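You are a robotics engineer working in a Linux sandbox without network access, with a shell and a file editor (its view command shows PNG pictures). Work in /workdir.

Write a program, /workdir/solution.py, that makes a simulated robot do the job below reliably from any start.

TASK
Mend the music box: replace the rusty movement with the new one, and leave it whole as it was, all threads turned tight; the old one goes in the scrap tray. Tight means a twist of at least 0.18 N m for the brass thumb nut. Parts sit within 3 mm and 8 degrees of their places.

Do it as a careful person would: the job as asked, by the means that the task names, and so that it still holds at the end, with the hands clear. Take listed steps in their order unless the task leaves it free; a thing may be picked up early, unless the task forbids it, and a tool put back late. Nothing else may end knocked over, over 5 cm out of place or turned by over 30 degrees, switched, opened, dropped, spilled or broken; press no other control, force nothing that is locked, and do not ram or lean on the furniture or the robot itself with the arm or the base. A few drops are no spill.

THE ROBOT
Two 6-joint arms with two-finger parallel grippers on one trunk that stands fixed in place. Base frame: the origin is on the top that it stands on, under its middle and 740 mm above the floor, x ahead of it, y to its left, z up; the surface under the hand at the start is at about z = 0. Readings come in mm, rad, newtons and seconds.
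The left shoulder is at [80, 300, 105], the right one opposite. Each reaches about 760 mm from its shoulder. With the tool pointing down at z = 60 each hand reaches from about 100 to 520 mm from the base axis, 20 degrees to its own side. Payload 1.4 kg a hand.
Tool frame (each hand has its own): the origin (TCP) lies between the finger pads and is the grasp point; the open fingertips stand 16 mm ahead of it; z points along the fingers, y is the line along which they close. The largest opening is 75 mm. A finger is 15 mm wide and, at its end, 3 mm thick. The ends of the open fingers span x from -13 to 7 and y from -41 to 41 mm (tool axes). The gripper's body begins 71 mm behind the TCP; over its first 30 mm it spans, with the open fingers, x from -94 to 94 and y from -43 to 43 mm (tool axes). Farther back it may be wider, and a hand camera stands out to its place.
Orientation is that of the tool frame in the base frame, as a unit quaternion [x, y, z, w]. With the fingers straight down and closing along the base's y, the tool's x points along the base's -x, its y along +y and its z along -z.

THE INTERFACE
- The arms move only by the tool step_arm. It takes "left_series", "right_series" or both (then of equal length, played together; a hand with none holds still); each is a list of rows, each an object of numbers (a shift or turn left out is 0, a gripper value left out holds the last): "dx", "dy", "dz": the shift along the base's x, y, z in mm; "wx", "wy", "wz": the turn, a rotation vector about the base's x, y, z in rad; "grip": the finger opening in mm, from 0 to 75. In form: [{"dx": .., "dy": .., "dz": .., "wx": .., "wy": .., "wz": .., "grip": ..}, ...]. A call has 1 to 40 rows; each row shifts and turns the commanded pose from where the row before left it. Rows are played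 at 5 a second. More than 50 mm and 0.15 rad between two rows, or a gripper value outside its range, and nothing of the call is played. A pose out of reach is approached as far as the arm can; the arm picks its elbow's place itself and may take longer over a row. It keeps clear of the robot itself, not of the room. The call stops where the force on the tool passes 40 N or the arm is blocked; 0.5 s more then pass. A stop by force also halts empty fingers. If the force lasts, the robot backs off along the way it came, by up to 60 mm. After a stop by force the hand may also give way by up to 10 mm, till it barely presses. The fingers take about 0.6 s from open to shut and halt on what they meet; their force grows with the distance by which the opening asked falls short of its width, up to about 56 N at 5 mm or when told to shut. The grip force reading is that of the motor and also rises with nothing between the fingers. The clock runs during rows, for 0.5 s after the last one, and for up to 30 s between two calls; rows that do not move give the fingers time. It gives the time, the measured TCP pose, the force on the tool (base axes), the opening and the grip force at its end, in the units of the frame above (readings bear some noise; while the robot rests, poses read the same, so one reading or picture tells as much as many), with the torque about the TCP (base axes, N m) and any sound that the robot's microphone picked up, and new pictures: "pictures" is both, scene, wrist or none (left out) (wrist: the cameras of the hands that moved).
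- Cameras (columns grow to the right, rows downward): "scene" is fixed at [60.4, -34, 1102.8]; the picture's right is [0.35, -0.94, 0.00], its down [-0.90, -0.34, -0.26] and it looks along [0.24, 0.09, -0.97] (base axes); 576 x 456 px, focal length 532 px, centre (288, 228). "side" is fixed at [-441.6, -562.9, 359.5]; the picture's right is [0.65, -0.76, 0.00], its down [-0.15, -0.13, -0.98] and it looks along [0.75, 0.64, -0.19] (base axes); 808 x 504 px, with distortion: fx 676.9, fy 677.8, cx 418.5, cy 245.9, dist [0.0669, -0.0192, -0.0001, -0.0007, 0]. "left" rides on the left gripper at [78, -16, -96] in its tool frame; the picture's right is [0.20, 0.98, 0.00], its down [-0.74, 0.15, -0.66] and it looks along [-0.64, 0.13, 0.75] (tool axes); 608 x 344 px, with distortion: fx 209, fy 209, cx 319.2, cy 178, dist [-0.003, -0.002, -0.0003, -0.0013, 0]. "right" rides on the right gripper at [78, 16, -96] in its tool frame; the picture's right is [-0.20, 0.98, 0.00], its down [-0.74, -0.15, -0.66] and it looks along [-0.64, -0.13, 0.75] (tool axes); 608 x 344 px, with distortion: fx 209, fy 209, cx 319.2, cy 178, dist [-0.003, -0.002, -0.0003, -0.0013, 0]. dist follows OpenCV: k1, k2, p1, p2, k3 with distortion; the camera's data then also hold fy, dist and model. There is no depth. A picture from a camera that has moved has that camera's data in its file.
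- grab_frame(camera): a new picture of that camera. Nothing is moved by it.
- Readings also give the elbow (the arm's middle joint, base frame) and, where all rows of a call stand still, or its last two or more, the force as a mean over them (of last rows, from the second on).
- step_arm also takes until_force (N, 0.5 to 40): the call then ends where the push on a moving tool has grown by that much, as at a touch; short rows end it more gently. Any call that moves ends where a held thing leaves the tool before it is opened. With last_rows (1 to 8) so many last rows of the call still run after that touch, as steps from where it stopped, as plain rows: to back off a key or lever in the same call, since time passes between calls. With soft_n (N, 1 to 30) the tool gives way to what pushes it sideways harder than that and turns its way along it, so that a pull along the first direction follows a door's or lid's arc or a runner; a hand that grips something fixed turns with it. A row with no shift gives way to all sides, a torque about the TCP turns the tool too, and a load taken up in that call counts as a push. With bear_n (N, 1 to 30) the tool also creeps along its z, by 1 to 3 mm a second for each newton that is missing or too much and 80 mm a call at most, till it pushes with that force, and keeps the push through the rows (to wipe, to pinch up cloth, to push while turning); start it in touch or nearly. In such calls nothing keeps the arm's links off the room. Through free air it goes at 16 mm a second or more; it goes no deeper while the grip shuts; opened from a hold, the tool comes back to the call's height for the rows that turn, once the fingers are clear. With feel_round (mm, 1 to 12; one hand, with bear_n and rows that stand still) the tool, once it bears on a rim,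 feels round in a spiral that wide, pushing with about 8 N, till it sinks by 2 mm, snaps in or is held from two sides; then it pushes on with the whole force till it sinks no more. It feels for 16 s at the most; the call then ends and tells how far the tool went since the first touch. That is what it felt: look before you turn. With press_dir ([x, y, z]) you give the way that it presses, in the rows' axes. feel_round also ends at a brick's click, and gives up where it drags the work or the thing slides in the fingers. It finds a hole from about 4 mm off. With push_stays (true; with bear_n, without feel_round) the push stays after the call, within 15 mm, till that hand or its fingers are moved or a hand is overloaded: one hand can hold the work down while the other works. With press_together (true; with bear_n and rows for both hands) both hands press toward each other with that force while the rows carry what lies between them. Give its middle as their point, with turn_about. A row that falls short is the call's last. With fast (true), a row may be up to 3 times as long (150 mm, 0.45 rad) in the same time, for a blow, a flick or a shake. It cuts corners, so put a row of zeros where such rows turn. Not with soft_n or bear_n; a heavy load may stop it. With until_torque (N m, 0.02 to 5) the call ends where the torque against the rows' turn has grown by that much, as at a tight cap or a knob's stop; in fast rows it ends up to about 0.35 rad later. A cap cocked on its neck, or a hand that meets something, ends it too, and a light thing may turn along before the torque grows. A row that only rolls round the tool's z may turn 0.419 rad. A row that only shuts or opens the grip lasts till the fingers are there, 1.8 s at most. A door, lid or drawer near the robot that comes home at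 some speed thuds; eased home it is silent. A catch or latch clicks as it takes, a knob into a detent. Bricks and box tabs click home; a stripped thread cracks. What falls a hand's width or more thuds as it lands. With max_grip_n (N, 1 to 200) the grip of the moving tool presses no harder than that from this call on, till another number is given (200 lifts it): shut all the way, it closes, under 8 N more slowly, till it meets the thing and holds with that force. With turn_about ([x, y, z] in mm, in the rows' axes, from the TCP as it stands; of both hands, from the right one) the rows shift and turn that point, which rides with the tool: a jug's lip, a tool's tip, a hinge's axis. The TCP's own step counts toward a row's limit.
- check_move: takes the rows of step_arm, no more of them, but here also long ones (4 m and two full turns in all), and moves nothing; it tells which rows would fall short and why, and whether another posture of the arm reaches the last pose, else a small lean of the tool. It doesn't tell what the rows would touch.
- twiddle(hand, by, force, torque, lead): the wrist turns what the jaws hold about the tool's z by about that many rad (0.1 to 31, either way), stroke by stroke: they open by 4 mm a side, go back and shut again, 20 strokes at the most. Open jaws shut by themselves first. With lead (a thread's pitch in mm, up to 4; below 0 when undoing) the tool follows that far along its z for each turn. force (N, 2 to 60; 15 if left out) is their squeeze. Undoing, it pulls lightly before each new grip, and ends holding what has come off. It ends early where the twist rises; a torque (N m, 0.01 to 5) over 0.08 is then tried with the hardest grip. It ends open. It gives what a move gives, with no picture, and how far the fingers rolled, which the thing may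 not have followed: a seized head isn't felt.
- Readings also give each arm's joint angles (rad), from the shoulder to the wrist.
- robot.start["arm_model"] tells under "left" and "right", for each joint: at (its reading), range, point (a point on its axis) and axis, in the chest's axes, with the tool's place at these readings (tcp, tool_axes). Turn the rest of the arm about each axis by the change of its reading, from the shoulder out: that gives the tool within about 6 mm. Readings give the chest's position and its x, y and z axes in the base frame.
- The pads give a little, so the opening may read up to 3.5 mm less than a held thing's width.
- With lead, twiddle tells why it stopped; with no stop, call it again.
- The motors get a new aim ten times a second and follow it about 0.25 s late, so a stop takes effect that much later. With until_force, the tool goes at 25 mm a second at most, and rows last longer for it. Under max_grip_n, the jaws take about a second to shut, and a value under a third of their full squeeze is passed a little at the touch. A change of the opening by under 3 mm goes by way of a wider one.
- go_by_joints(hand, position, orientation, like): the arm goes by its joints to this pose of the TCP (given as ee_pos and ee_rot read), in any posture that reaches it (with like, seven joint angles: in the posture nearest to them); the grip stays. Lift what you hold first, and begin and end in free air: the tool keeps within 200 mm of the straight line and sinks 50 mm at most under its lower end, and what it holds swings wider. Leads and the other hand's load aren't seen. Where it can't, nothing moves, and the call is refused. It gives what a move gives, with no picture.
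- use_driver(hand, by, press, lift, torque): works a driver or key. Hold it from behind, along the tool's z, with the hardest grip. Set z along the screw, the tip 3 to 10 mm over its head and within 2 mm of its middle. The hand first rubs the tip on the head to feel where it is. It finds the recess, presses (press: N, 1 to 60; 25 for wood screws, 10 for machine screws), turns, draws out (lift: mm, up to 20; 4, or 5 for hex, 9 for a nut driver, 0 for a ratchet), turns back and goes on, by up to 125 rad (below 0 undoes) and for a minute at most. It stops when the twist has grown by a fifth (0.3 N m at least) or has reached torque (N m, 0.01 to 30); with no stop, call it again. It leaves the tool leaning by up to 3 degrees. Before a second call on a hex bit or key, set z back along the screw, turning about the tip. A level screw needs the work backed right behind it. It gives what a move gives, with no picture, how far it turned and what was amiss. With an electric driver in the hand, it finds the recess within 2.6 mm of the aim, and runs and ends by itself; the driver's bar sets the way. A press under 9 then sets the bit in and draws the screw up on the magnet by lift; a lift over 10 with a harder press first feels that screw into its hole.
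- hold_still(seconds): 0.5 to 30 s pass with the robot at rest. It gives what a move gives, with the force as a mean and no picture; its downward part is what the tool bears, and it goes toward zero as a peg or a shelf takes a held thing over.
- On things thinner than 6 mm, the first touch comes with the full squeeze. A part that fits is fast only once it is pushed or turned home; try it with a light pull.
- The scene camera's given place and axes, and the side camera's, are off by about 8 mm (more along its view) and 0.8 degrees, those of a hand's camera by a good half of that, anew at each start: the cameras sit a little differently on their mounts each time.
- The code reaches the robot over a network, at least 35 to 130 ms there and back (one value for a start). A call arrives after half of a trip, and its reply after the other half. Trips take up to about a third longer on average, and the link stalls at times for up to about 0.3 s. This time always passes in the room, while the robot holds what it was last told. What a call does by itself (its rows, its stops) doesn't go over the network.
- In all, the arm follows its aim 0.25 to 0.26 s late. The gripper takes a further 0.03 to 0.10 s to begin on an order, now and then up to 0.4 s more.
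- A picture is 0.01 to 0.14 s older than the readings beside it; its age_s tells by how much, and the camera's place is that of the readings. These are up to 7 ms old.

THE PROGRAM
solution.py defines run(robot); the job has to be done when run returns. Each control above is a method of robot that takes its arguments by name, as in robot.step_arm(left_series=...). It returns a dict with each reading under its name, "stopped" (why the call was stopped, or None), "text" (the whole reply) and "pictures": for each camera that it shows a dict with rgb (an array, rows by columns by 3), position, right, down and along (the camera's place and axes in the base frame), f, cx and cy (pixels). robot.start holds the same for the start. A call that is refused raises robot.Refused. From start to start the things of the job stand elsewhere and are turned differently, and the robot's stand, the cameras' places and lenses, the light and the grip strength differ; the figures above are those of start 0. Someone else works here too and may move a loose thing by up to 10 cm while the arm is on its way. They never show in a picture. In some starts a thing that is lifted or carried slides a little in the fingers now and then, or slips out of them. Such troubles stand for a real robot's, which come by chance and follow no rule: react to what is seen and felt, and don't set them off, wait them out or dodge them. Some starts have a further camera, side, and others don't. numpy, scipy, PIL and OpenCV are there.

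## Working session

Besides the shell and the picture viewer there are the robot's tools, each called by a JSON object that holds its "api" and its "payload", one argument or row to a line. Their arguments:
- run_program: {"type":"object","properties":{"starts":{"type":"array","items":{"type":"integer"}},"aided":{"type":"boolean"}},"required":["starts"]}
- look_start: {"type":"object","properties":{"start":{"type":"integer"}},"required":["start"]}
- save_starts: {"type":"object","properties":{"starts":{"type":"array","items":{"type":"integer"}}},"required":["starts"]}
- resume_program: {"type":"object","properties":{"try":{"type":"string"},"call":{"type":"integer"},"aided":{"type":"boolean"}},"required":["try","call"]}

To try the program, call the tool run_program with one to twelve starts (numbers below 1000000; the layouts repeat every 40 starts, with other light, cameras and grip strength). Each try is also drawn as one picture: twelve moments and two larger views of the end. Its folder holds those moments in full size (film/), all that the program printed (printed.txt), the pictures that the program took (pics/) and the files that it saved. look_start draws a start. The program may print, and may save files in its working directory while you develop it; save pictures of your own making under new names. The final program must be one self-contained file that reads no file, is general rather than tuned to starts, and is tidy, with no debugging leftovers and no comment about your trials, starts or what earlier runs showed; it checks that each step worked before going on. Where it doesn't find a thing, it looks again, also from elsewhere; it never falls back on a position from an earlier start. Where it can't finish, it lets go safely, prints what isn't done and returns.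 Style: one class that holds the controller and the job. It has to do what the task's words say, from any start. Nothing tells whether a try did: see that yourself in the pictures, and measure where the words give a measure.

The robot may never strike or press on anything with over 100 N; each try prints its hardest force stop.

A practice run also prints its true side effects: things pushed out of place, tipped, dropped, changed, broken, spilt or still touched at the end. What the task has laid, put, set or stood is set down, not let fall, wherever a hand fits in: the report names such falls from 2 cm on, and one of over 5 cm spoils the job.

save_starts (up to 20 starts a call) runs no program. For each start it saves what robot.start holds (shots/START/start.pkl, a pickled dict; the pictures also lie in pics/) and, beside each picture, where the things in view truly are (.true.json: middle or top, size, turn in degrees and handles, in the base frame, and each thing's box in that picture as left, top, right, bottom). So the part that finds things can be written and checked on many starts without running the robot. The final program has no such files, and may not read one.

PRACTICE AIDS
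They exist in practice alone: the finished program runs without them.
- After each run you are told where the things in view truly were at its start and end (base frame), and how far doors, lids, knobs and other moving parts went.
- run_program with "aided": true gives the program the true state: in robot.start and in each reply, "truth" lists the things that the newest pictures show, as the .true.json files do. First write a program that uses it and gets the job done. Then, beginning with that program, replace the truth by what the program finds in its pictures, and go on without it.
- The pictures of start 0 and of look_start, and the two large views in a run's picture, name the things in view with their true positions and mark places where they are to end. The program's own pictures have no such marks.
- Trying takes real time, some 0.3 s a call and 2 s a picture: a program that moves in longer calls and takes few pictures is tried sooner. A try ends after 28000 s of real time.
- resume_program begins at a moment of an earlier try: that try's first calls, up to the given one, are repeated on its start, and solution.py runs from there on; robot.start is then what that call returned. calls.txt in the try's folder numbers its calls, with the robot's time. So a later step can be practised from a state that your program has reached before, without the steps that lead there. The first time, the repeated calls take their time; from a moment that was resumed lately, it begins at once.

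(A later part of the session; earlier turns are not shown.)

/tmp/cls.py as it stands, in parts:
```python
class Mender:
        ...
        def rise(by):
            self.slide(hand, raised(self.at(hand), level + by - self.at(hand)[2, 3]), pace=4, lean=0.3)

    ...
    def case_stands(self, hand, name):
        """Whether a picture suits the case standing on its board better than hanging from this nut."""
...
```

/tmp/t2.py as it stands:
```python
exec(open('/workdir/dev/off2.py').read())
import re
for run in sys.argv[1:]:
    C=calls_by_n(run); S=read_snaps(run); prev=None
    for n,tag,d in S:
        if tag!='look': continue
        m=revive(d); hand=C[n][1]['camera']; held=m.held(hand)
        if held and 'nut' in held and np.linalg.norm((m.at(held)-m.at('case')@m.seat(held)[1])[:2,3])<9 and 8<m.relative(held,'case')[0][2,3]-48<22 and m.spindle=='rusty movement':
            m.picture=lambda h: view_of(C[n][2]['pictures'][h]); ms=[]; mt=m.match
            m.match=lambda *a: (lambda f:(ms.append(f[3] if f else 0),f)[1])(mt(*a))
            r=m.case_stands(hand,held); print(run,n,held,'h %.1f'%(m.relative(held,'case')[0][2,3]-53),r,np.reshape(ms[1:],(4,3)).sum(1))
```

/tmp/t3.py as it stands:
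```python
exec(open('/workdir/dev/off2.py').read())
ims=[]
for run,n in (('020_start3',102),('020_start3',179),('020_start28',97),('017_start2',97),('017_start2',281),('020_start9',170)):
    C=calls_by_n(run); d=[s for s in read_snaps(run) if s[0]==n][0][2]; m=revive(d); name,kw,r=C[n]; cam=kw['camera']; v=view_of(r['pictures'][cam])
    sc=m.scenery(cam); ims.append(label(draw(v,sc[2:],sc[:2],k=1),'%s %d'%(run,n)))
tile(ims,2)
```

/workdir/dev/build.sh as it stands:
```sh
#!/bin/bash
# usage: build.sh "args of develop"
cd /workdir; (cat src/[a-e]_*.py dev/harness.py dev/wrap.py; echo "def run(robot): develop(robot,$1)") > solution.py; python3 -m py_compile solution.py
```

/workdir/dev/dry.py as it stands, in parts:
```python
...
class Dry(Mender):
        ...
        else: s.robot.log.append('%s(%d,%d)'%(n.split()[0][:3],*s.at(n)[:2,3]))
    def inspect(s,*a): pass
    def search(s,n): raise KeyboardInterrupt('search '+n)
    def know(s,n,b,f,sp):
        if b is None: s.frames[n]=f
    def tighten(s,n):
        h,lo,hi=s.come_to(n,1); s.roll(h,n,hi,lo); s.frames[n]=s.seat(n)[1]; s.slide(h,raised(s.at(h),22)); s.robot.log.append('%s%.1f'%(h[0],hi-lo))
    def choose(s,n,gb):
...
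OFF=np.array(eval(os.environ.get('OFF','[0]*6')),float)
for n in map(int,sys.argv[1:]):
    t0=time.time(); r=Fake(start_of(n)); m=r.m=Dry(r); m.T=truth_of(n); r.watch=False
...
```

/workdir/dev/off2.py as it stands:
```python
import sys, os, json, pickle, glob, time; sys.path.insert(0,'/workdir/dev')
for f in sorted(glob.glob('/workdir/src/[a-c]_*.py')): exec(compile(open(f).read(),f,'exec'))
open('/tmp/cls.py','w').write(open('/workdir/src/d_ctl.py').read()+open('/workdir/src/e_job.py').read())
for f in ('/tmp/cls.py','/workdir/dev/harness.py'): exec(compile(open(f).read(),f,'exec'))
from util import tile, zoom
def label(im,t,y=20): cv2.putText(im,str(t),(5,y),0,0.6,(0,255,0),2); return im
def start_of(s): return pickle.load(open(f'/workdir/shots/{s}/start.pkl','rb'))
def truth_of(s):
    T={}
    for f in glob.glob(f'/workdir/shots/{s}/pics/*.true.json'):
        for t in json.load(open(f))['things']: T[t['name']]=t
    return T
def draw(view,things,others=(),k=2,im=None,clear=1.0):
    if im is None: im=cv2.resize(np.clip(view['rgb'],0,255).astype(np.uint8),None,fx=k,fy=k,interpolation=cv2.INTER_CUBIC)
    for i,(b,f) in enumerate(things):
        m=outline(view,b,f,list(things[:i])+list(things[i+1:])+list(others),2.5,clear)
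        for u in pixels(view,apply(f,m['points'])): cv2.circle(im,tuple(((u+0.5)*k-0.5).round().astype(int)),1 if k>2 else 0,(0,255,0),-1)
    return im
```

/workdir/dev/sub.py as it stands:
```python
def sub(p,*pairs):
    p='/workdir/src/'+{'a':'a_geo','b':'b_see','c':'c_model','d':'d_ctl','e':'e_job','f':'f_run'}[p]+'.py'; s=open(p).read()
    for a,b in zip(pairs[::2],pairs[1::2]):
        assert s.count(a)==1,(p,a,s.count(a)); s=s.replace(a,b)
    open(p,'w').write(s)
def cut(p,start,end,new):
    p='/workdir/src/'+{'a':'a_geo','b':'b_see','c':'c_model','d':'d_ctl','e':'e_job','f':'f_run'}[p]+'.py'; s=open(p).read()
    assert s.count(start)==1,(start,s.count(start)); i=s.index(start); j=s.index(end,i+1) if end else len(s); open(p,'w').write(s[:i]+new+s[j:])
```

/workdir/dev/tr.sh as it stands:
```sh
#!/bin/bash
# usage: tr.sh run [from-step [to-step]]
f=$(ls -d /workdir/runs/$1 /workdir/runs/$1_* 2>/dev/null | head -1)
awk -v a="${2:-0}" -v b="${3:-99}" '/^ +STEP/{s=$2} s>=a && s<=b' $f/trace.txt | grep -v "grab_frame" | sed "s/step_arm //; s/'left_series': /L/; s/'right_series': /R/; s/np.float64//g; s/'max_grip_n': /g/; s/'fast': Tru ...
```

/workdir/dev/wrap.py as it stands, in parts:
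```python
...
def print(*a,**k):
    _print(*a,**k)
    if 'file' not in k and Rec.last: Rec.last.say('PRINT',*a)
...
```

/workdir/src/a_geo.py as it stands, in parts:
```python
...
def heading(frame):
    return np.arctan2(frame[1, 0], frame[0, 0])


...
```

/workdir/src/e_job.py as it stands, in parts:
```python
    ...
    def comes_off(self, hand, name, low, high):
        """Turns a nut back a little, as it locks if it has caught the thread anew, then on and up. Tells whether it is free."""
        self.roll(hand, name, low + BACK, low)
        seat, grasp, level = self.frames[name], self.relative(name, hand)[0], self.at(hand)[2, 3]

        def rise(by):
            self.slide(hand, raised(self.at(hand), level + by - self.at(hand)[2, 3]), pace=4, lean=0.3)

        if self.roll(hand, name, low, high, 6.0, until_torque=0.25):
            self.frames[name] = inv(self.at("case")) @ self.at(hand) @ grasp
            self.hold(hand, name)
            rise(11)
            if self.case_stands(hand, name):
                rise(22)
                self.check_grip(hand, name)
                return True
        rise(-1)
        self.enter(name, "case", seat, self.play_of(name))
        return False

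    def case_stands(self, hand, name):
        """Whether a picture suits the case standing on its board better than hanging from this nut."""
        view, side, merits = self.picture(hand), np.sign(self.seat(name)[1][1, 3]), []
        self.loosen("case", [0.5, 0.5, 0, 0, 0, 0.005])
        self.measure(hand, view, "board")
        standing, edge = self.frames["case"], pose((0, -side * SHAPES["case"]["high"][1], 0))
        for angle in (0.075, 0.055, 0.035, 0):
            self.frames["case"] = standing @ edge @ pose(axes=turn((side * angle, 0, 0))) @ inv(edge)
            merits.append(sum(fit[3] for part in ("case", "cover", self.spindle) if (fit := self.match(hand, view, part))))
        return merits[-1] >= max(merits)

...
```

View /workdir/v/a.png

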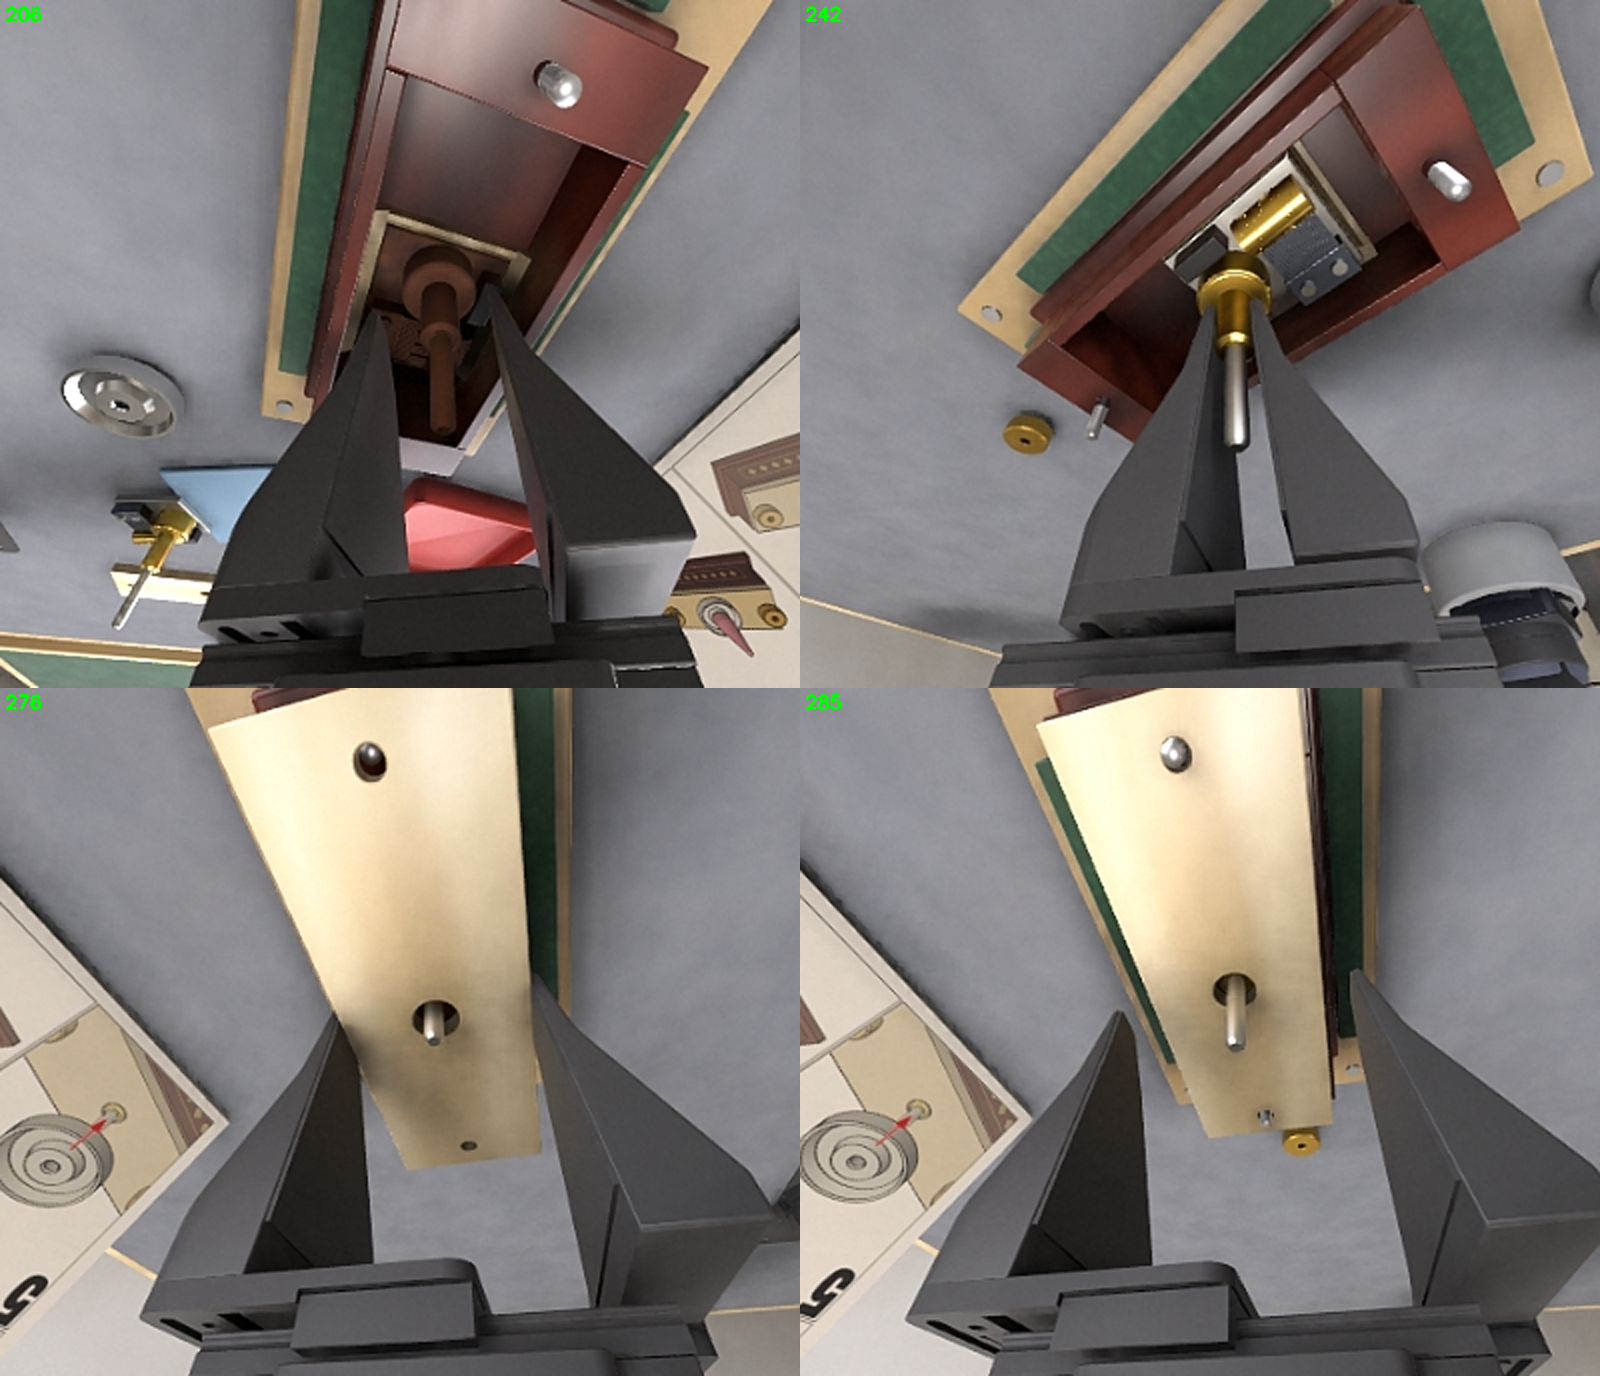

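```bash
cd /workdir; export OMP_NUM_THREADS=1 OPENBLAS_NUM_THREADS=1; sed -i "s/'017_start2'/'017_start28'/g" /tmp/t3.py; python3 /tmp/t3.py; python3 /tmp/t2.py 017_start2 017_start3 017_start9 017_start12 014_start1 014_start38| tail
```

```text
017_start2 96 left nut h 10.4 True [0.67 0.53 0.6  1.82]
017_start2 171 right nut h 11.7 True [0.63 0.66 1.04 2.07]
017_start3 94 left nut h 14.6 True [0.54 0.85 1.04 1.28]
017_start3 155 right nut h 11.3 True [0.6  0.71 0.67 1.3 ]
017_start9 110 left nut h 14.7 True [0.57 0.64 0.83 1.71]
017_start9 171 right nut h 11.4 True [0.16 0.25 0.4  0.9 ]
017_start12 106 left nut h 13.6 True [0.25 0.38 0.86 1.44]
017_start12 168 right nut h 10.7 True [0.37 0.43 0.51 1.32]
014_start38 90 left nut h 4.3 True [0.46 0.42 0.98 1.27]
```

View /workdir/v/a.png

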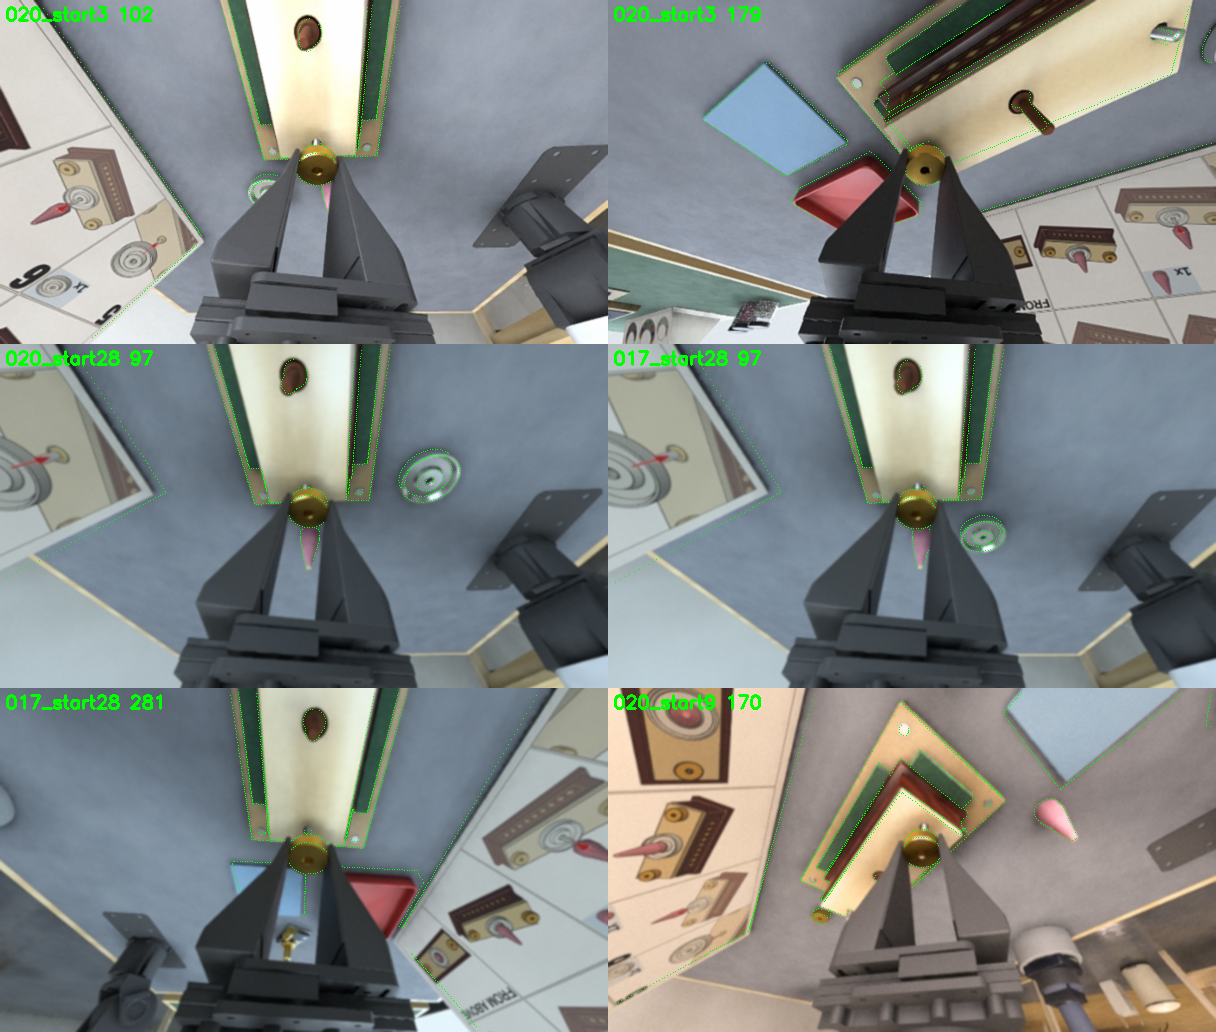

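```bash
cd /workdir; export OMP_NUM_THREADS=1 OPENBLAS_NUM_THREADS=1
python3 - <<'E'
exec(open('/workdir/dev/sub.py').read())
sub('e','for angle in (0.075, 0.055, 0.035, 0):','for angle in (0.07, 0.048, 0):','rise(11)','rise(12)')
s=open('dev/dry.py').read()
s=s.replace("    def inspect(s,*a): pass\n","    def inspect(s,*a): pass\n    def case_stands(s,*a): return True\n")
open('dev/dry.py','w').write(s)
E
grep -a -n "^22" /tmp/d3.txt /tmp/d4.txt | cut -c1-200
cat > /tmp/t4.py <<'E'
import sys; ns=sys.argv[1:]; sys.argv=sys.argv[:1]
src=open('/workdir/dev/dry.py').read()
exec(src[:src.index("for n in map")])
L=Dry.line
def line(s,*a,**k):
    try: return L(s,*a,**k)
    except RuntimeError: traceback.print_stack(limit=4); print(a[0],a[1][:3,3],a[2][:3,3],heading(a[1]),heading(a[2]),s.joints[a[0]],s.arms[a[0]]['range'].T); raise KeyboardInterrupt
Dry.line=line; sys.argv=['']+ns
exec(src[src.index("for n in map"):])
E
OFF="[0,0,0,0.1,0,0]" python3 /tmp/t4.py 22 2>&1 | tail -14 | cut -c1-250;  OFF="[0,0,0,-0.1,0,0]" python3 /tmp/t4.py 22 2>&1 | tail -14| cut -c1-250
```

```text
/tmp/d3.txt:23:22 t533 cpu12 (10, 'take off the left nut', ['dish']) L con(334,250) L dis(384,299) L lef(309,324) L rig(259,250) L cov(334,399) R rus(420,-159) L l3.6 L l3.6 L
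/tmp/d4.txt:27:22 FAIL tighten the right nut RuntimeError("the right nut couldn't be tightened")
/tmp/d4.txt:28:22 t602 cpu9 (7, 'tighten the right nut', ['right nut']) L con(334,250) L dis(384,299) L lef(309,324) L rig(259,250) L cov(334,399) R rus(420,-159) L
22 t524 cpu10 (10, 'take off the left nut', ['dish']) L con(334,250) L dis(384,299) L lef(309,324) L rig(259,250) L cov(334,399) R rus(420,-159) L l3.6 L l3.6 L
  File "<string>", line 40, in tighten
  File "/tmp/cls.py", line 320, in slide
    self.play(hand, sum((self.line(hand, a, b, pace, lean) for a, b in zip(poses, goals)), []), rest=1, **options)
  File "/tmp/cls.py", line 320, in <genexpr>
    self.play(hand, sum((self.line(hand, a, b, pace, lean) for a, b in zip(poses, goals)), []), rest=1, **options)
  File "/tmp/t4.py", line 7, in line
    except RuntimeError: traceback.print_stack(limit=4); print(a[0],a[1][:3,3],a[2][:3,3],heading(a[1]),heading(a[2]),s.joints[a[0]],s.arms[a[0]]['range'].T); raise KeyboardInterrupt
left [339.99  13.01  86.3 ] [339.99  13.01 108.3 ] 2.6436663621886423 2.6436663621886423 [0.77 0.71 1.02 1.51 1.57 0.27] [[-2.58 -1.54  0.03 -1.54  0.03 -2.06]
 [ 3.02  2.06  3.05  1.54  3.11  2.06]]
22 FAIL tighten the right nut KeyboardInterrupt()
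22 t468 cpu8 (10, 'take off the left nut', ['dish']) L con(334,250) L dis(384,299) L lef(309,324) L rig(259,250) L cov(334,399) R rus(420,-159) L
```

```bash
cd /workdir; export OMP_NUM_THREADS=1 OPENBLAS_NUM_THREADS=1; sed -i 's/s.slide(h,raised(s.at(h),22));/s.slide(h,raised(s.at(h),22),lean=0.5);/' dev/dry.py; python3 dev/dry.py 3 9 | cut -c1-200; dev/build.sh ""
```

```text
3 t537 cpu10 (10, 'take off the left nut', ['dish']) L con(334,250) L dis(384,299) L lef(309,324) L rig(259,250) L cov(334,399) R rus(413,-133) L l3.6 L l3.6 L
9 t548 cpu10 (11, 'take off the left nut', ['dish']) R con(309,-324) R dis(209,-150) L lef(334,150) R rig(359,-374) L cov(284,225) R rus(432,-240) [r151 l0.0] [r151 l0.0] R L R r3.6 L l3.6 R
```

{"api": "run_program", "payload": {
  "starts": [3,30,44,45,46,47,48,50,51,53,54,55],
  "aided": true
}}

```text
start 3: the program ran to its end; ended at 996 s after 499 calls; force stops 0; side effects: none; picture: runs/024_start3/film.png
truly, at the start (base frame, mm): new movement middle [180.0, -48.0, 37.0], turned 19.0 degrees; pale wooden cover middle [340.0, 80.0, 58.0], turned -90.0 degrees; silver ring dish middle [340.0, 80.0, 70.0], turned -90.0 degrees; pink ring cone middle [340.0, 80.0, 103.0], turned -90.0 degrees; brass thumb nut middle [340.0, 147.0, 69.0], turned -90.0 degrees; brass thumb nut middle [340.0, 13.0, 69.0], turned -90.0 degrees; music scrap top [414.0, -133.0, 4.0], turned -90.0 degrees; scrap tray middle [414.0, -133.0, 11.0], turned -90.0 degrees; blue parts mat middle [290.0, -130.0, 3.0], turned -90.0 degrees; music box case middle [340.0, 80.0, 44.0], turned -90.0 degrees; leaflet middle [631.0, 148.0, 133.0], turned -91.0 degrees
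truly, at the end (base frame, mm): new movement middle [340.0, 67.0, 59.0], turned -90.0 degrees; pale wooden cover middle [339.0, 80.0, 58.0], turned -91.0 degrees; silver ring dish middle [341.0, 80.0, 69.0], turned -92.0 degrees; pink ring cone middle [340.0, 80.0, 103.0], turned -92.0 degrees; brass thumb nut middle [341.0, 147.0, 69.0], turned -71.0 degrees; brass thumb nut middle [339.0, 13.0, 69.0], turned -178.0 degrees; rusty movement middle [415.0, -135.0, 41.0], turned -91.0 degrees; music scrap top [414.0, -133.0, 4.0], turned -90.0 degrees; blue parts mat middle [290.0, -130.0, 3.0], turned -90.0 degrees; scrap tray middle [414.0, -133.0, 11.0], turned -90.0 degrees; music box case middle [340.0, 80.0, 44.0], turned -91.0 degrees

start 30: the program ran to its end; ended at 941 s after 488 calls; force stops 0; side effects: none; picture: runs/024_start30/film.png
truly, at the start (base frame, mm): new movement middle [128.0, -221.0, 37.0], turned 179.0 degrees; pale wooden cover middle [290.0, -20.0, 58.0], turned -90.0 degrees; silver ring dish middle [290.0, -20.0, 70.0], turned -90.0 degrees; pink ring cone middle [290.0, -20.0, 103.0], turned -90.0 degrees; brass thumb nut middle [290.0, 47.0, 69.0], turned -90.0 degrees; brass thumb nut middle [290.0, -87.0, 69.0], turned -90.0 degrees; music scrap top [368.0, -222.0, 4.0], turned -84.0 degrees; scrap tray middle [368.0, -222.0, 11.0], turned -84.0 degrees; blue parts mat middle [240.0, -230.0, 3.0], turned -90.0 degrees; music box case middle [290.0, -20.0, 44.0], turned -90.0 degrees; leaflet middle [560.0, -14.0, 133.0], turned -91.0 degrees
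truly, at the end (base frame, mm): new movement middle [290.0, -33.0, 59.0], turned -91.0 degrees; pale wooden cover middle [291.0, -21.0, 58.0], turned -91.0 degrees; silver ring dish middle [291.0, -20.0, 69.0], turned -91.0 degrees; pink ring cone middle [291.0, -20.0, 103.0], turned -91.0 degrees; brass thumb nut middle [291.0, 47.0, 69.0], turned -46.0 degrees; brass thumb nut middle [289.0, -87.0, 69.0], turned -83.0 degrees; rusty movement middle [369.0, -224.0, 41.0], turned -85.0 degrees; music scrap top [368.0, -222.0, 4.0], turned -84.0 degrees; blue parts mat middle [240.0, -230.0, 3.0], turned -90.0 degrees; scrap tray middle [368.0, -222.0, 11.0], turned -84.0 degrees

start 44: the program ran to its end; ended at 1055 s after 504 calls; force stops 0; side effects: none; picture: runs/024_start44/film.png
truly, at the start (base frame, mm): new movement middle [217.0, 73.0, 37.0], turned 8.0 degrees; pale wooden cover middle [340.0, 30.0, 58.0], turned -90.0 degrees; silver ring dish middle [340.0, 30.0, 70.0], turned -90.0 degrees; pink ring cone middle [340.0, 30.0, 103.0], turned -90.0 degrees; brass thumb nut middle [340.0, 97.0, 69.0], turned -90.0 degrees; brass thumb nut middle [340.0, -37.0, 69.0], turned -90.0 degrees; music scrap top [492.0, -212.0, 4.0], turned -102.0 degrees; scrap tray middle [492.0, -212.0, 11.0], turned -102.0 degrees; leaflet middle [532.0, 152.0, 133.0], turned -84.0 degrees; blue parts mat middle [290.0, -180.0, 3.0], turned -90.0 degrees; music box case middle [340.0, 30.0, 44.0], turned -90.0 degrees
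truly, at the end (base frame, mm): new movement middle [340.0, 18.0, 59.0], turned -90.0 degrees; pale wooden cover middle [339.0, 30.0, 58.0], turned -91.0 degrees; silver ring dish middle [340.0, 30.0, 69.0], turned -94.0 degrees; pink ring cone middle [340.0, 31.0, 103.0], turned -93.0 degrees; brass thumb nut middle [341.0, 97.0, 69.0], turned -73.0 degrees; brass thumb nut middle [339.0, -37.0, 69.0], turned -136.0 degrees; rusty movement middle [492.0, -213.0, 41.0], turned -103.0 degrees; music scrap top [492.0, -212.0, 4.0], turned -102.0 degrees; blue parts mat middle [290.0, -180.0, 3.0], turned -90.0 degrees; scrap tray middle [492.0, -212.0, 11.0], turned -102.0 degrees

start 45: the program ran to its end; ended at 1019 s after 499 calls; force stops 0; side effects: none; picture: runs/024_start45/film.png
truly, at the start (base frame, mm): new movement middle [347.0, 32.0, 37.0], turned -32.0 degrees; pale wooden cover middle [240.0, 30.0, 58.0], turned -90.0 degrees; silver ring dish middle [240.0, 30.0, 70.0], turned -90.0 degrees; pink ring cone middle [240.0, 30.0, 103.0], turned -90.0 degrees; brass thumb nut middle [240.0, 97.0, 69.0], turned -90.0 degrees; brass thumb nut middle [240.0, -37.0, 69.0], turned -90.0 degrees; music scrap top [313.0, -183.0, 4.0], turned -96.0 degrees; scrap tray middle [313.0, -183.0, 11.0], turned -96.0 degrees; blue parts mat middle [190.0, -180.0, 3.0], turned -90.0 degrees; leaflet middle [512.0, 32.0, 133.0], turned -85.0 degrees; music box case middle [240.0, 30.0, 44.0], turned -90.0 degrees
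truly, at the end (base frame, mm): new movement middle [240.0, 16.0, 59.0], turned -90.0 degrees; pale wooden cover middle [240.0, 30.0, 58.0], turned -90.0 degrees; silver ring dish middle [239.0, 29.0, 69.0], turned -88.0 degrees; pink ring cone middle [239.0, 29.0, 103.0], turned -89.0 degrees; brass thumb nut middle [241.0, 97.0, 69.0], turned -73.0 degrees; brass thumb nut middle [239.0, -37.0, 69.0], turned 9.0 degrees; rusty movement middle [313.0, -183.0, 41.0], turned -98.0 degrees; music scrap top [313.0, -183.0, 4.0], turned -96.0 degrees; blue parts mat middle [190.0, -180.0, 3.0], turned -90.0 degrees; scrap tray middle [313.0, -183.0, 11.0], turned -96.0 degrees; music box case middle [240.0, 30.0, 44.0], turned -91.0 degrees
Trying again: a move ended early: stopped in row 5 (left hand): the held thing left the tool; the commanded pose is now the measured one

start 46: the program ran to its end; ended at 1147 s after 512 calls; force stops 0; side effects: none; picture: runs/024_start46/film.png
truly, at the start (base frame, mm): new movement middle [222.0, -157.0, 37.0], turned -127.0 degrees; pale wooden cover middle [340.0, 130.0, 58.0], turned -90.0 degrees; silver ring dish middle [340.0, 130.0, 70.0], turned -90.0 degrees; pink ring cone middle [340.0, 130.0, 103.0], turned -90.0 degrees; brass thumb nut middle [340.0, 197.0, 69.0], turned -90.0 degrees; brass thumb nut middle [340.0, 63.0, 69.0], turned -90.0 degrees; music scrap top [429.0, -137.0, 4.0], turned -91.0 degrees; music box case middle [340.0, 130.0, 44.0], turned -90.0 degrees; scrap tray middle [429.0, -137.0, 11.0], turned -91.0 degrees; blue parts mat middle [290.0, -80.0, 3.0], turned -90.0 degrees; leaflet middle [606.0, 118.0, 133.0], turned -90.0 degrees
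truly, at the end (base frame, mm): new movement middle [340.0, 117.0, 59.0], turned -90.0 degrees; pale wooden cover middle [340.0, 130.0, 58.0], turned -91.0 degrees; silver ring dish middle [276.0, 317.0, 6.0], turned -94.0 degrees; pink ring cone middle [354.0, 314.0, 28.0], turned -90.0 degrees; brass thumb nut middle [341.0, 197.0, 69.0], turned -102.0 degrees; brass thumb nut middle [339.0, 63.0, 69.0], turned 168.0 degrees; rusty movement middle [429.0, -137.0, 41.0], turned 89.0 degrees; music scrap top [429.0, -137.0, 4.0], turned -91.0 degrees; music box case middle [340.0, 130.0, 44.0], turned -91.0 degrees; blue parts mat middle [290.0, -80.0, 3.0], turned -90.0 degrees; scrap tray middle [429.0, -137.0, 11.0], turned -91.0 degrees; leaflet middle [606.0, 118.0, 133.0], turned -90.0 degrees
Trying again: a move ended early: stopped in row 5 (left hand): the held thing left the tool; the commanded pose is now the measured one
Trying again: no hand can get at the dish
Trying again: no hand can get at the dish
Trying again: no hand can get at the dish
Trying again: no hand can get at the dish
Trying again: no hand can get at the dish
Trying again: no hand can get at the dish
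Trying again: no hand can get at the dish
Trying again: no hand can get at the dish
Trying again: no hand can get at the dish
Trying again: no hand can get at the dish
Trying again: no hand can get at the dish
Trying again: no hand can get at the dish
Trying again: no hand can get at the dish
FAILED fit the dish

start 47: the program ran to its end; ended at 1179 s after 573 calls; force stops 0; side effects: none; picture: runs/024_start47/film.png
truly, at the start (base frame, mm): new movement middle [159.0, -77.0, 37.0], turned 174.0 degrees; pale wooden cover middle [340.0, 30.0, 58.0], turned -90.0 degrees; silver ring dish middle [340.0, 30.0, 70.0], turned -90.0 degrees; pink ring cone middle [340.0, 30.0, 103.0], turned -90.0 degrees; brass thumb nut middle [340.0, 97.0, 69.0], turned -90.0 degrees; brass thumb nut middle [340.0, -37.0, 69.0], turned -90.0 degrees; music scrap top [425.0, -172.0, 4.0], turned -85.0 degrees; scrap tray middle [425.0, -172.0, 11.0], turned -85.0 degrees; blue parts mat middle [290.0, -180.0, 3.0], turned -90.0 degrees; music box case middle [340.0, 30.0, 44.0], turned -90.0 degrees; leaflet middle [619.0, 41.0, 133.0], turned -89.0 degrees
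truly, at the end (base frame, mm): new movement middle [340.0, 17.0, 59.0], turned -90.0 degrees; pale wooden cover middle [340.0, 29.0, 58.0], turned -90.0 degrees; silver ring dish middle [340.0, 30.0, 70.0], turned -92.0 degrees; pink ring cone middle [340.0, 30.0, 103.0], turned -90.0 degrees; brass thumb nut middle [341.0, 97.0, 69.0], turned -59.0 degrees; brass thumb nut middle [339.0, -37.0, 69.0], turned -38.0 degrees; rusty movement middle [425.0, -174.0, 41.0], turned -85.0 degrees; music scrap top [425.0, -172.0, 4.0], turned -85.0 degrees; blue parts mat middle [290.0, -180.0, 3.0], turned -90.0 degrees; scrap tray middle [425.0, -172.0, 11.0], turned -85.0 degrees
Trying again: the cover doesn't sit in its place
Trying again: the fingers didn't close on the cover

start 48: the program ran to its end; ended at 1047 s after 509 calls; force stops 0; side effects: none; picture: runs/024_start48/film.png
truly, at the start (base frame, mm): new movement middle [320.0, -68.0, 40.0], turned 148.0 degrees; pale wooden cover middle [340.0, 80.0, 58.0], turned -90.0 degrees; silver ring dish middle [340.0, 80.0, 70.0], turned -90.0 degrees; pink ring cone middle [340.0, 80.0, 103.0], turned -90.0 degrees; brass thumb nut middle [340.0, 147.0, 69.0], turned -90.0 degrees; brass thumb nut middle [340.0, 13.0, 69.0], turned -90.0 degrees; music scrap top [442.0, -144.0, 4.0], turned -89.0 degrees; scrap tray middle [442.0, -144.0, 11.0], turned -89.0 degrees; blue parts mat middle [283.0, -131.0, 2.0], turned -97.0 degrees; music box case middle [340.0, 80.0, 44.0], turned -90.0 degrees; leaflet middle [620.0, 52.0, 133.0], turned -88.0 degrees
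truly, at the end (base frame, mm): new movement middle [340.0, 67.0, 59.0], turned -91.0 degrees; pale wooden cover middle [339.0, 80.0, 58.0], turned -91.0 degrees; silver ring dish middle [340.0, 80.0, 70.0], turned -91.0 degrees; pink ring cone middle [340.0, 80.0, 103.0], turned -91.0 degrees; brass thumb nut middle [341.0, 147.0, 69.0], turned -68.0 degrees; brass thumb nut middle [340.0, 13.0, 69.0], turned -130.0 degrees; rusty movement middle [439.0, -147.0, 41.0], turned -89.0 degrees; music scrap top [442.0, -144.0, 4.0], turned -89.0 degrees; blue parts mat middle [282.0, -131.0, 3.0], turned -97.0 degrees; music box case middle [340.0, 80.0, 44.0], turned -90.0 degrees; scrap tray middle [442.0, -144.0, 11.0], turned -89.0 degrees

start 50: the program ran to its end; ended at 1029 s after 486 calls; force stops 0; side effects: none; picture: runs/024_start50/film.png
truly, at the start (base frame, mm): new movement middle [39.0, -130.0, 37.0], turned -5.0 degrees; pale wooden cover middle [240.0, 30.0, 58.0], turned -90.0 degrees; silver ring dish middle [240.0, 30.0, 70.0], turned -90.0 degrees; pink ring cone middle [240.0, 30.0, 103.0], turned -90.0 degrees; brass thumb nut middle [240.0, 97.0, 69.0], turned -90.0 degrees; brass thumb nut middle [240.0, -37.0, 69.0], turned -90.0 degrees; music scrap top [390.0, -193.0, 4.0], turned -118.0 degrees; scrap tray middle [390.0, -193.0, 11.0], turned -118.0 degrees; leaflet middle [479.0, 164.0, 133.0], turned -100.0 degrees; blue parts mat middle [190.0, -180.0, 3.0], turned -90.0 degrees; music box case middle [240.0, 30.0, 44.0], turned -90.0 degrees
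truly, at the end (base frame, mm): new movement middle [240.0, 16.0, 59.0], turned -91.0 degrees; pale wooden cover middle [239.0, 29.0, 58.0], turned -91.0 degrees; silver ring dish middle [240.0, 29.0, 69.0], turned -91.0 degrees; pink ring cone middle [241.0, 29.0, 103.0], turned -91.0 degrees; brass thumb nut middle [241.0, 97.0, 69.0], turned -75.0 degrees; brass thumb nut middle [239.0, -37.0, 69.0], turned -148.0 degrees; rusty movement middle [390.0, -195.0, 41.0], turned -118.0 degrees; music scrap top [390.0, -193.0, 4.0], turned -118.0 degrees; blue parts mat middle [190.0, -180.0, 3.0], turned -90.0 degrees; scrap tray middle [390.0, -193.0, 11.0], turned -118.0 degrees; leaflet middle [479.0, 164.0, 133.0], turned -100.0 degrees; music box case middle [240.0, 30.0, 44.0], turned -91.0 degrees

start 51: the program ran to its end; ended at 1067 s after 519 calls; force stops 0; side effects: none; picture: runs/024_start51/film.png
truly, at the start (base frame, mm): new movement middle [291.0, -172.0, 37.0], turned 146.0 degrees; pale wooden cover middle [340.0, 130.0, 58.0], turned -90.0 degrees; silver ring dish middle [340.0, 130.0, 70.0], turned -90.0 degrees; pink ring cone middle [340.0, 130.0, 103.0], turned -90.0 degrees; brass thumb nut middle [340.0, 197.0, 69.0], turned -90.0 degrees; brass thumb nut middle [340.0, 63.0, 69.0], turned -90.0 degrees; music scrap top [435.0, -129.0, 4.0], turned -103.0 degrees; music box case middle [340.0, 130.0, 44.0], turned -90.0 degrees; leaflet middle [591.0, 237.0, 133.0], turned -93.0 degrees; scrap tray middle [435.0, -129.0, 11.0], turned -103.0 degrees; blue parts mat middle [290.0, -80.0, 3.0], turned -90.0 degrees
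truly, at the end (base frame, mm): new movement middle [340.0, 116.0, 59.0], turned -90.0 degrees; pale wooden cover middle [340.0, 130.0, 58.0], turned -91.0 degrees; silver ring dish middle [339.0, 130.0, 69.0], turned -90.0 degrees; pink ring cone middle [339.0, 129.0, 103.0], turned -90.0 degrees; brass thumb nut middle [341.0, 197.0, 69.0], turned -108.0 degrees; brass thumb nut middle [339.0, 63.0, 69.0], turned -180.0 degrees; rusty movement middle [435.0, -128.0, 41.0], turned -14.0 degrees; music scrap top [435.0, -129.0, 4.0], turned -103.0 degrees; music box case middle [340.0, 130.0, 44.0], turned -91.0 degrees; blue parts mat middle [290.0, -80.0, 3.0], turned -90.0 degrees; scrap tray middle [435.0, -129.0, 11.0], turned -103.0 degrees

start 53: the program ran to its end; ended at 1044 s after 511 calls; force stops 0; side effects: none; picture: runs/024_start53/film.png
truly, at the start (base frame, mm): new movement middle [60.0, -97.0, 37.0], turned 18.0 degrees; pale wooden cover middle [290.0, 30.0, 58.0], turned -90.0 degrees; silver ring dish middle [290.0, 30.0, 70.0], turned -90.0 degrees; pink ring cone middle [290.0, 30.0, 103.0], turned -90.0 degrees; brass thumb nut middle [290.0, 97.0, 69.0], turned -90.0 degrees; brass thumb nut middle [290.0, -37.0, 69.0], turned -90.0 degrees; music scrap top [432.0, -189.0, 4.0], turned -94.0 degrees; scrap tray middle [432.0, -189.0, 11.0], turned -94.0 degrees; leaflet middle [485.0, 121.0, 133.0], turned -93.0 degrees; blue parts mat middle [240.0, -180.0, 3.0], turned -90.0 degrees; music box case middle [290.0, 30.0, 44.0], turned -90.0 degrees
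truly, at the end (base frame, mm): new movement middle [290.0, 16.0, 59.0], turned -91.0 degrees; pale wooden cover middle [290.0, 29.0, 58.0], turned -91.0 degrees; silver ring dish middle [290.0, 29.0, 69.0], turned -90.0 degrees; pink ring cone middle [290.0, 29.0, 103.0], turned -91.0 degrees; brass thumb nut middle [291.0, 97.0, 69.0], turned -77.0 degrees; brass thumb nut middle [289.0, -37.0, 69.0], turned -148.0 degrees; rusty movement middle [432.0, -188.0, 41.0], turned 86.0 degrees; music scrap top [432.0, -189.0, 4.0], turned -94.0 degrees; blue parts mat middle [240.0, -180.0, 3.0], turned -90.0 degrees; scrap tray middle [432.0, -189.0, 11.0], turned -94.0 degrees; leaflet middle [485.0, 121.0, 133.0], turned -93.0 degrees

start 54: the program ran to its end; ended at 734 s after 282 calls; force stops 0; side effects: none; picture: runs/024_start54/film.png
truly, at the start (base frame, mm): new movement middle [119.0, -180.0, 42.0], turned -16.0 degrees; pale wooden cover middle [240.0, 80.0, 58.0], turned -90.0 degrees; silver ring dish middle [240.0, 80.0, 70.0], turned -90.0 degrees; pink ring cone middle [240.0, 80.0, 103.0], turned -90.0 degrees; brass thumb nut middle [240.0, 147.0, 69.0], turned -90.0 degrees; brass thumb nut middle [240.0, 13.0, 69.0], turned -90.0 degrees; music scrap top [392.0, -166.0, 4.0], turned -99.0 degrees; leaflet middle [480.0, 167.0, 133.0], turned -105.0 degrees; scrap tray middle [392.0, -166.0, 11.0], turned -99.0 degrees; music box case middle [240.0, 80.0, 44.0], turned -90.0 degrees; blue parts mat middle [144.0, -148.0, 2.0], turned -63.0 degrees
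truly, at the end (base frame, mm): new movement middle [119.0, -180.0, 42.0], turned -16.0 degrees; pale wooden cover middle [253.0, 476.0, 4.0], turned 46.0 degrees; silver ring dish middle [324.0, 325.0, 6.0], turned -90.0 degrees; pink ring cone middle [321.0, 249.0, 28.0], turned -90.0 degrees; brass thumb nut middle [300.0, 400.0, 7.0], turned -13.0 degrees; brass thumb nut middle [353.0, 449.0, 7.0], turned -33.0 degrees; rusty movement middle [392.0, -167.0, 41.0], turned -99.0 degrees; music scrap top [392.0, -166.0, 4.0], turned -99.0 degrees; blue parts mat middle [144.0, -148.0, 2.0], turned -63.0 degrees; music box case middle [240.0, 80.0, 44.0], turned -90.0 degrees; scrap tray middle [392.0, -166.0, 11.0], turned -99.0 degrees
Trying again: a move ended early: out of reach
Trying again: a move ended early: out of reach
Trying again: a move ended early: out of reach
Trying again: a move ended early: out of reach
Trying again: a move ended early: out of reach
Trying again: a move ended early: out of reach
Trying again: a move ended early: out of reach
Trying again: a move ended early: out of reach
Trying again: a move ended early: out of reach
Trying again: a move ended early: out of reach
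Trying again: a move ended early: out of reach
Trying again: a move ended early: out of reach
Trying again: a move ended early: out of reach
Trying again: a move ended early: out of reach
Trying again: a move ended early: out of reach
Trying again: a move ended early: out of reach
Trying again: a move ended early: out of reach
FAILED fit the new movement

start 55: the program ran to its end; ended at 985 s after 480 calls; force stops 0; side effects: none; picture: runs/024_start55/film.png
truly, at the start (base frame, mm): new movement middle [25.0, -146.0, 42.0], turned -98.0 degrees; pale wooden cover middle [190.0, 30.0, 58.0], turned -90.0 degrees; silver ring dish middle [190.0, 30.0, 70.0], turned -90.0 degrees; pink ring cone middle [190.0, 30.0, 103.0], turned -90.0 degrees; brass thumb nut middle [190.0, 97.0, 69.0], turned -90.0 degrees; brass thumb nut middle [190.0, -37.0, 69.0], turned -90.0 degrees; music scrap top [192.0, -232.0, 4.0], turned -89.0 degrees; scrap tray middle [192.0, -232.0, 11.0], turned -89.0 degrees; leaflet middle [463.0, 86.0, 133.0], turned -96.0 degrees; music box case middle [190.0, 30.0, 44.0], turned -90.0 degrees; blue parts mat middle [64.0, -172.0, 2.0], turned -99.0 degrees
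truly, at the end (base frame, mm): new movement middle [190.0, 16.0, 59.0], turned -91.0 degrees; pale wooden cover middle [190.0, 29.0, 58.0], turned -91.0 degrees; silver ring dish middle [190.0, 30.0, 70.0], turned -89.0 degrees; pink ring cone middle [190.0, 29.0, 103.0], turned -90.0 degrees; brass thumb nut middle [191.0, 97.0, 69.0], turned -77.0 degrees; brass thumb nut middle [189.0, -37.0, 69.0], turned -161.0 degrees; rusty movement middle [191.0, -234.0, 41.0], turned -180.0 degrees; music scrap top [192.0, -232.0, 4.0], turned -89.0 degrees; scrap tray middle [192.0, -232.0, 11.0], turned -89.0 degrees; blue parts mat middle [64.0, -172.0, 3.0], turned -99.0 degrees
```

```bash
cd /workdir; W=240 dev/tr.sh 024_start46 13 13 | head -44
```

```text
    STEP 13 fit the dish call 448 t 924.6 real 1297 cpu 96
    choose dish left yaw 1.32 lean 0.00
    choose dish left yaw 1.32 lean 0.00
449 {L11} t 928.5 [279.2, 316.2, 55.2] F [-0.7, -0.6, 0.6] T [-0.01, 0.03, 0.0] g 72.4 0.0 
    look board 0.53 dish 0.32 | tool [-60.9 187.   56.8]
    truth dish [([279.0, 318.0, 6.0], -90.0, 0, 0.0)] est [283.  323.2   0.3] -90 board [344.6 134.6]
    spot left dish True score 0.55 cpu 0 [283. 324.  -0.] -90 tilt 0 truth [([279.0, 318.0, 6.0], -90.0, 0)]
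451 {L8} t 931.6 [282.2, 319.1, 20.1] F [-0.3, 0.3, 1.1] T [0.04, 0.02, 0.04] g 72.4 0.0 
    look board 0.52 dish 0.23 | tool [-57.9 190.3  21.4]
    truth dish [([279.0, 318.0, 6.0], -90.0, 0, 0.0)] est [283.2 323.8  -0. ] -90 board [344.7 134.5]
    settled [1.39 0.22 0.21]
453 {L2, g25} t 934.2 [282.2, 318.2, 20.1] F [-0.1, -1.5, -0.3] T [-0.02, 0.03, 0.05] g 52.4 25.9 
454 {L2, g200} t 935.7 [282.0, 318.0, 20.1] F [-0.3, 0.9, -0.5] T [0.01, -0.01, 0.03] g 56.2 0.1 
455 {L4} t 937.1 [281.5, 317.9, 16.3] F [0.6, 0.7, 5.7] T [0.08, 0.16, -0.02] g 56.2 0.0 
456 {L2, g25} t 938.4 [281.0, 317.4, 16.7] F [-1.0, 0.8, 0.6] T [-0.03, 0.02, -0.05] g 52.4 20.8 
457 {L5} t 941.0 [279.8, 317.4, 38.2] F [-0.2, -0.2, -0.2] T [0.01, 0.02, 0.0] g 28.4 0.1 stopped in row 5 (left hand): the held thing left the tool
    PRINT Trying again: a move ended early: stopped in row 5 (left hand): the held thing left the tool
458 {L2, g200} t 942.4 [279.4, 317.2, 38.2] F [-0.1, 0.0, -0.2] T [0.03, -0.04, 0.02] g 75.0 0.1 
459 {L18} t 946.6 [238.9, 313.4, 149.7] F [2.1, 0.9, 1.5] T [-0.01, 0.01, 0.01] g 75.0 0.1 
    look board 0.32 case 0.26 new 0.11 cover 0.53 Lnut 0.35 Rnut 0.58 | tool [-102.   185.2  152.2]
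    spot left dish True score 0.68 cpu 2 [336. 192.  62.] -91 tilt 38 truth [([276.0, 317.0, 6.0], -94.0, 0)]
461 {L15} t 953.1 [269.5, 280.8, 149.5] F [1.9, -0.9, 1.7] T [0.01, -0.01, -0.02] g 75.0 0.1 
    look board 0.49 case 0.14 cover 0.54 Lnut 0.24 | tool [-72.5 151.6 151.5]
    spot left dish True score 0.67 cpu 2 [363. 221.  36.] -63 tilt 73 truth [([276.0, 317.0, 6.0], -94.0, 0)]
463 {L25} t 961.1 [262.1, 354.3, 144.9] F [1.1, 1.3, 2.2] T [0.01, 0.01, 0.06] g 75.0 0.1 
    look board 0.38 cover 0.53 | tool [-78.  225.6 149. ]
    spot left dish True score 0.70 cpu 1 [295. 239.  27.] -65 tilt 48 truth [([276.0, 317.0, 6.0], -94.0, 0)]
465 {L27} t 969.0 [186.6, 451.2, 147.7] F [0.0, -0.9, -0.5] T [0.0, 0.09, -0.05] g 75.0 0.0 
    spot scene dish True score 0.81 cpu 2 [367. 189.  48.] -74 tilt 65 truth [([276.0, 317.0, 6.0], -94.0, 0)]
    FOUND dish on None
    PRINT Trying again: no hand can get at the dish
    PRINT Trying again: no hand can get at the dish
468 {L2, g200} t 974.9 [186.6, 451.1, 147.8] F [1.1, 0.8, 0.1] T [-0.02, -0.01, 0.0] g 75.0 0.1 
469 {L13} t 978.2 [324.7, 197.1, 145.1] F [-1.9, 0.3, -1.3] T [-0.01, 0.01, -0.02] g 75.0 0.1 
    look board 0.44 case 0.25 cover 0.48 Lnut 0.37 Rnut 0.38 | tool [-14.9  66.8 147.1]
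    spot left dish True score 0.68 cpu 3 [336. 217.  36.] -39 tilt 70 truth [([276.0, 317.0, 6.0], -94.0, 0)]
471 {L15} t 985.4 [337.8, 156.3, 149.1] F [1.9, -1.2, 0.1] T [-0.01, 0.03, 0.0] g 75.0 0.0 
    look board 0.55 case 0.56 new 0.12 cover 0.62 Lnut 0.42 Rnut 0.19 | tool [ -3.3  24.8 150.3]
    spot left dish True score 0.96 cpu 3 [369. 152.  44.] -61 tilt 69 truth [([276.0, 317.0, 6.0], -94.0, 0)]
    FOUND dish on None
    PRINT Trying again: no hand can get at the dish
    PRINT Trying again: no hand can get at the dish
473 {L2, g200} t 992.1 [337.6, 155.9, 149.1] F [0.3, 0.0, -0.2] T [-0.03, 0.01, -0.03] g 75.0 0.1 
474 {L13} t 995.3 [328.9, 167.7, 149.4] F [-1.4, 0.8, -1.4] T [0.01, -0.01, 0.01] g 75.0 0.1 
```

```bash
cd /workdir; W=420 dev/tr.sh 024_start54 7 7 | head -24
```

```text
    STEP 7 fit the new movement call 215 t 436.2 real 668 cpu 39
    choose new movement left yaw 0.27 lean 0.00
216 {R18} t 441.2 [173.1, -454.7, 151.5] F [1.8, -1.1, 1.7] T [0.01, -0.05, -0.04] g 25.3 0.2 
    choose new movement left yaw 0.27 lean 0.00
217 {L38} t 450.2 [88.0, -190.1, 126.5] F [-0.1, -0.9, 0.8] T [0.02, 0.04, -0.01] g 34.2 0.1 
    look board 0.26 case 0.33 | tool [-145.  -255.   116.6]
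    spot left new movement True score 0.72 cpu 3 [ 128. -184.   11.] -12 tilt 1 truth [([119.0, -180.0, 42.0], -16.0, 0)]
    choose new movement left yaw -1.00 lean 0.25
    choose new movement left yaw -1.00 lean 0.25
219 {L21} t 458.2 [88.6, -185.8, 170.9] F [0.2, 0.2, -0.4] T [0.02, 0.03, 0.0] g 34.2 0.0  left hand out of reach, approached as far as the arm can: row 12 (row 12: the arm would meet the other arm; short by 1.0 mm and 0.052 rad)
    PRINT Trying again: a move ended early: out of reach
    choose new movement left yaw -1.00 lean 0.25
    choose new movement left yaw -1.00 lean 0.25
220 {L12} t 460.9 [88.5, -185.8, 170.9] F [0.9, -0.4, 1.0] T [0.04, 0.06, 0.03] g 34.2 0.0  left hand out of reach, approached as far as the arm can: row 1 (row 1: the arm would meet the other arm; short by 11.0 mm and 0.017 rad)
    PRINT Trying again: a move ended early: out of reach
221 {L2, g200} t 462.1 [88.2, -186.4, 168.6] F [0.0, -4.1, 0.2] T [0.02, 0.04, 0.0] g 75.0 0.0 
222 {L12} t 465.2 [104.6, -155.5, 164.2] F [-0.5, 3.3, -0.6] T [0.0, 0.04, 0.04] g 75.0 0.1 
    look  | tool [-129.7 -219.1  154.4]
    spot left new movement True score 0.73 cpu 23 [ 129. -193.    6.] -13 tilt 5 truth [([119.0, -180.0, 42.0], -16.0, 0)]
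    FOUND new movement on None
    choose new movement left yaw 0.29 lean 0.00
    choose new movement left yaw 0.29 lean 0.00
224 {L21} t 495.4 [98.0, -196.8, 134.1] F [0.7, -9.5, 3.0] T [0.05, -0.02, 0.02] g 34.2 0.0 
    look board 0.27 case 0.33 new 0.43 | tool [-136.1 -262.   120.9]
```

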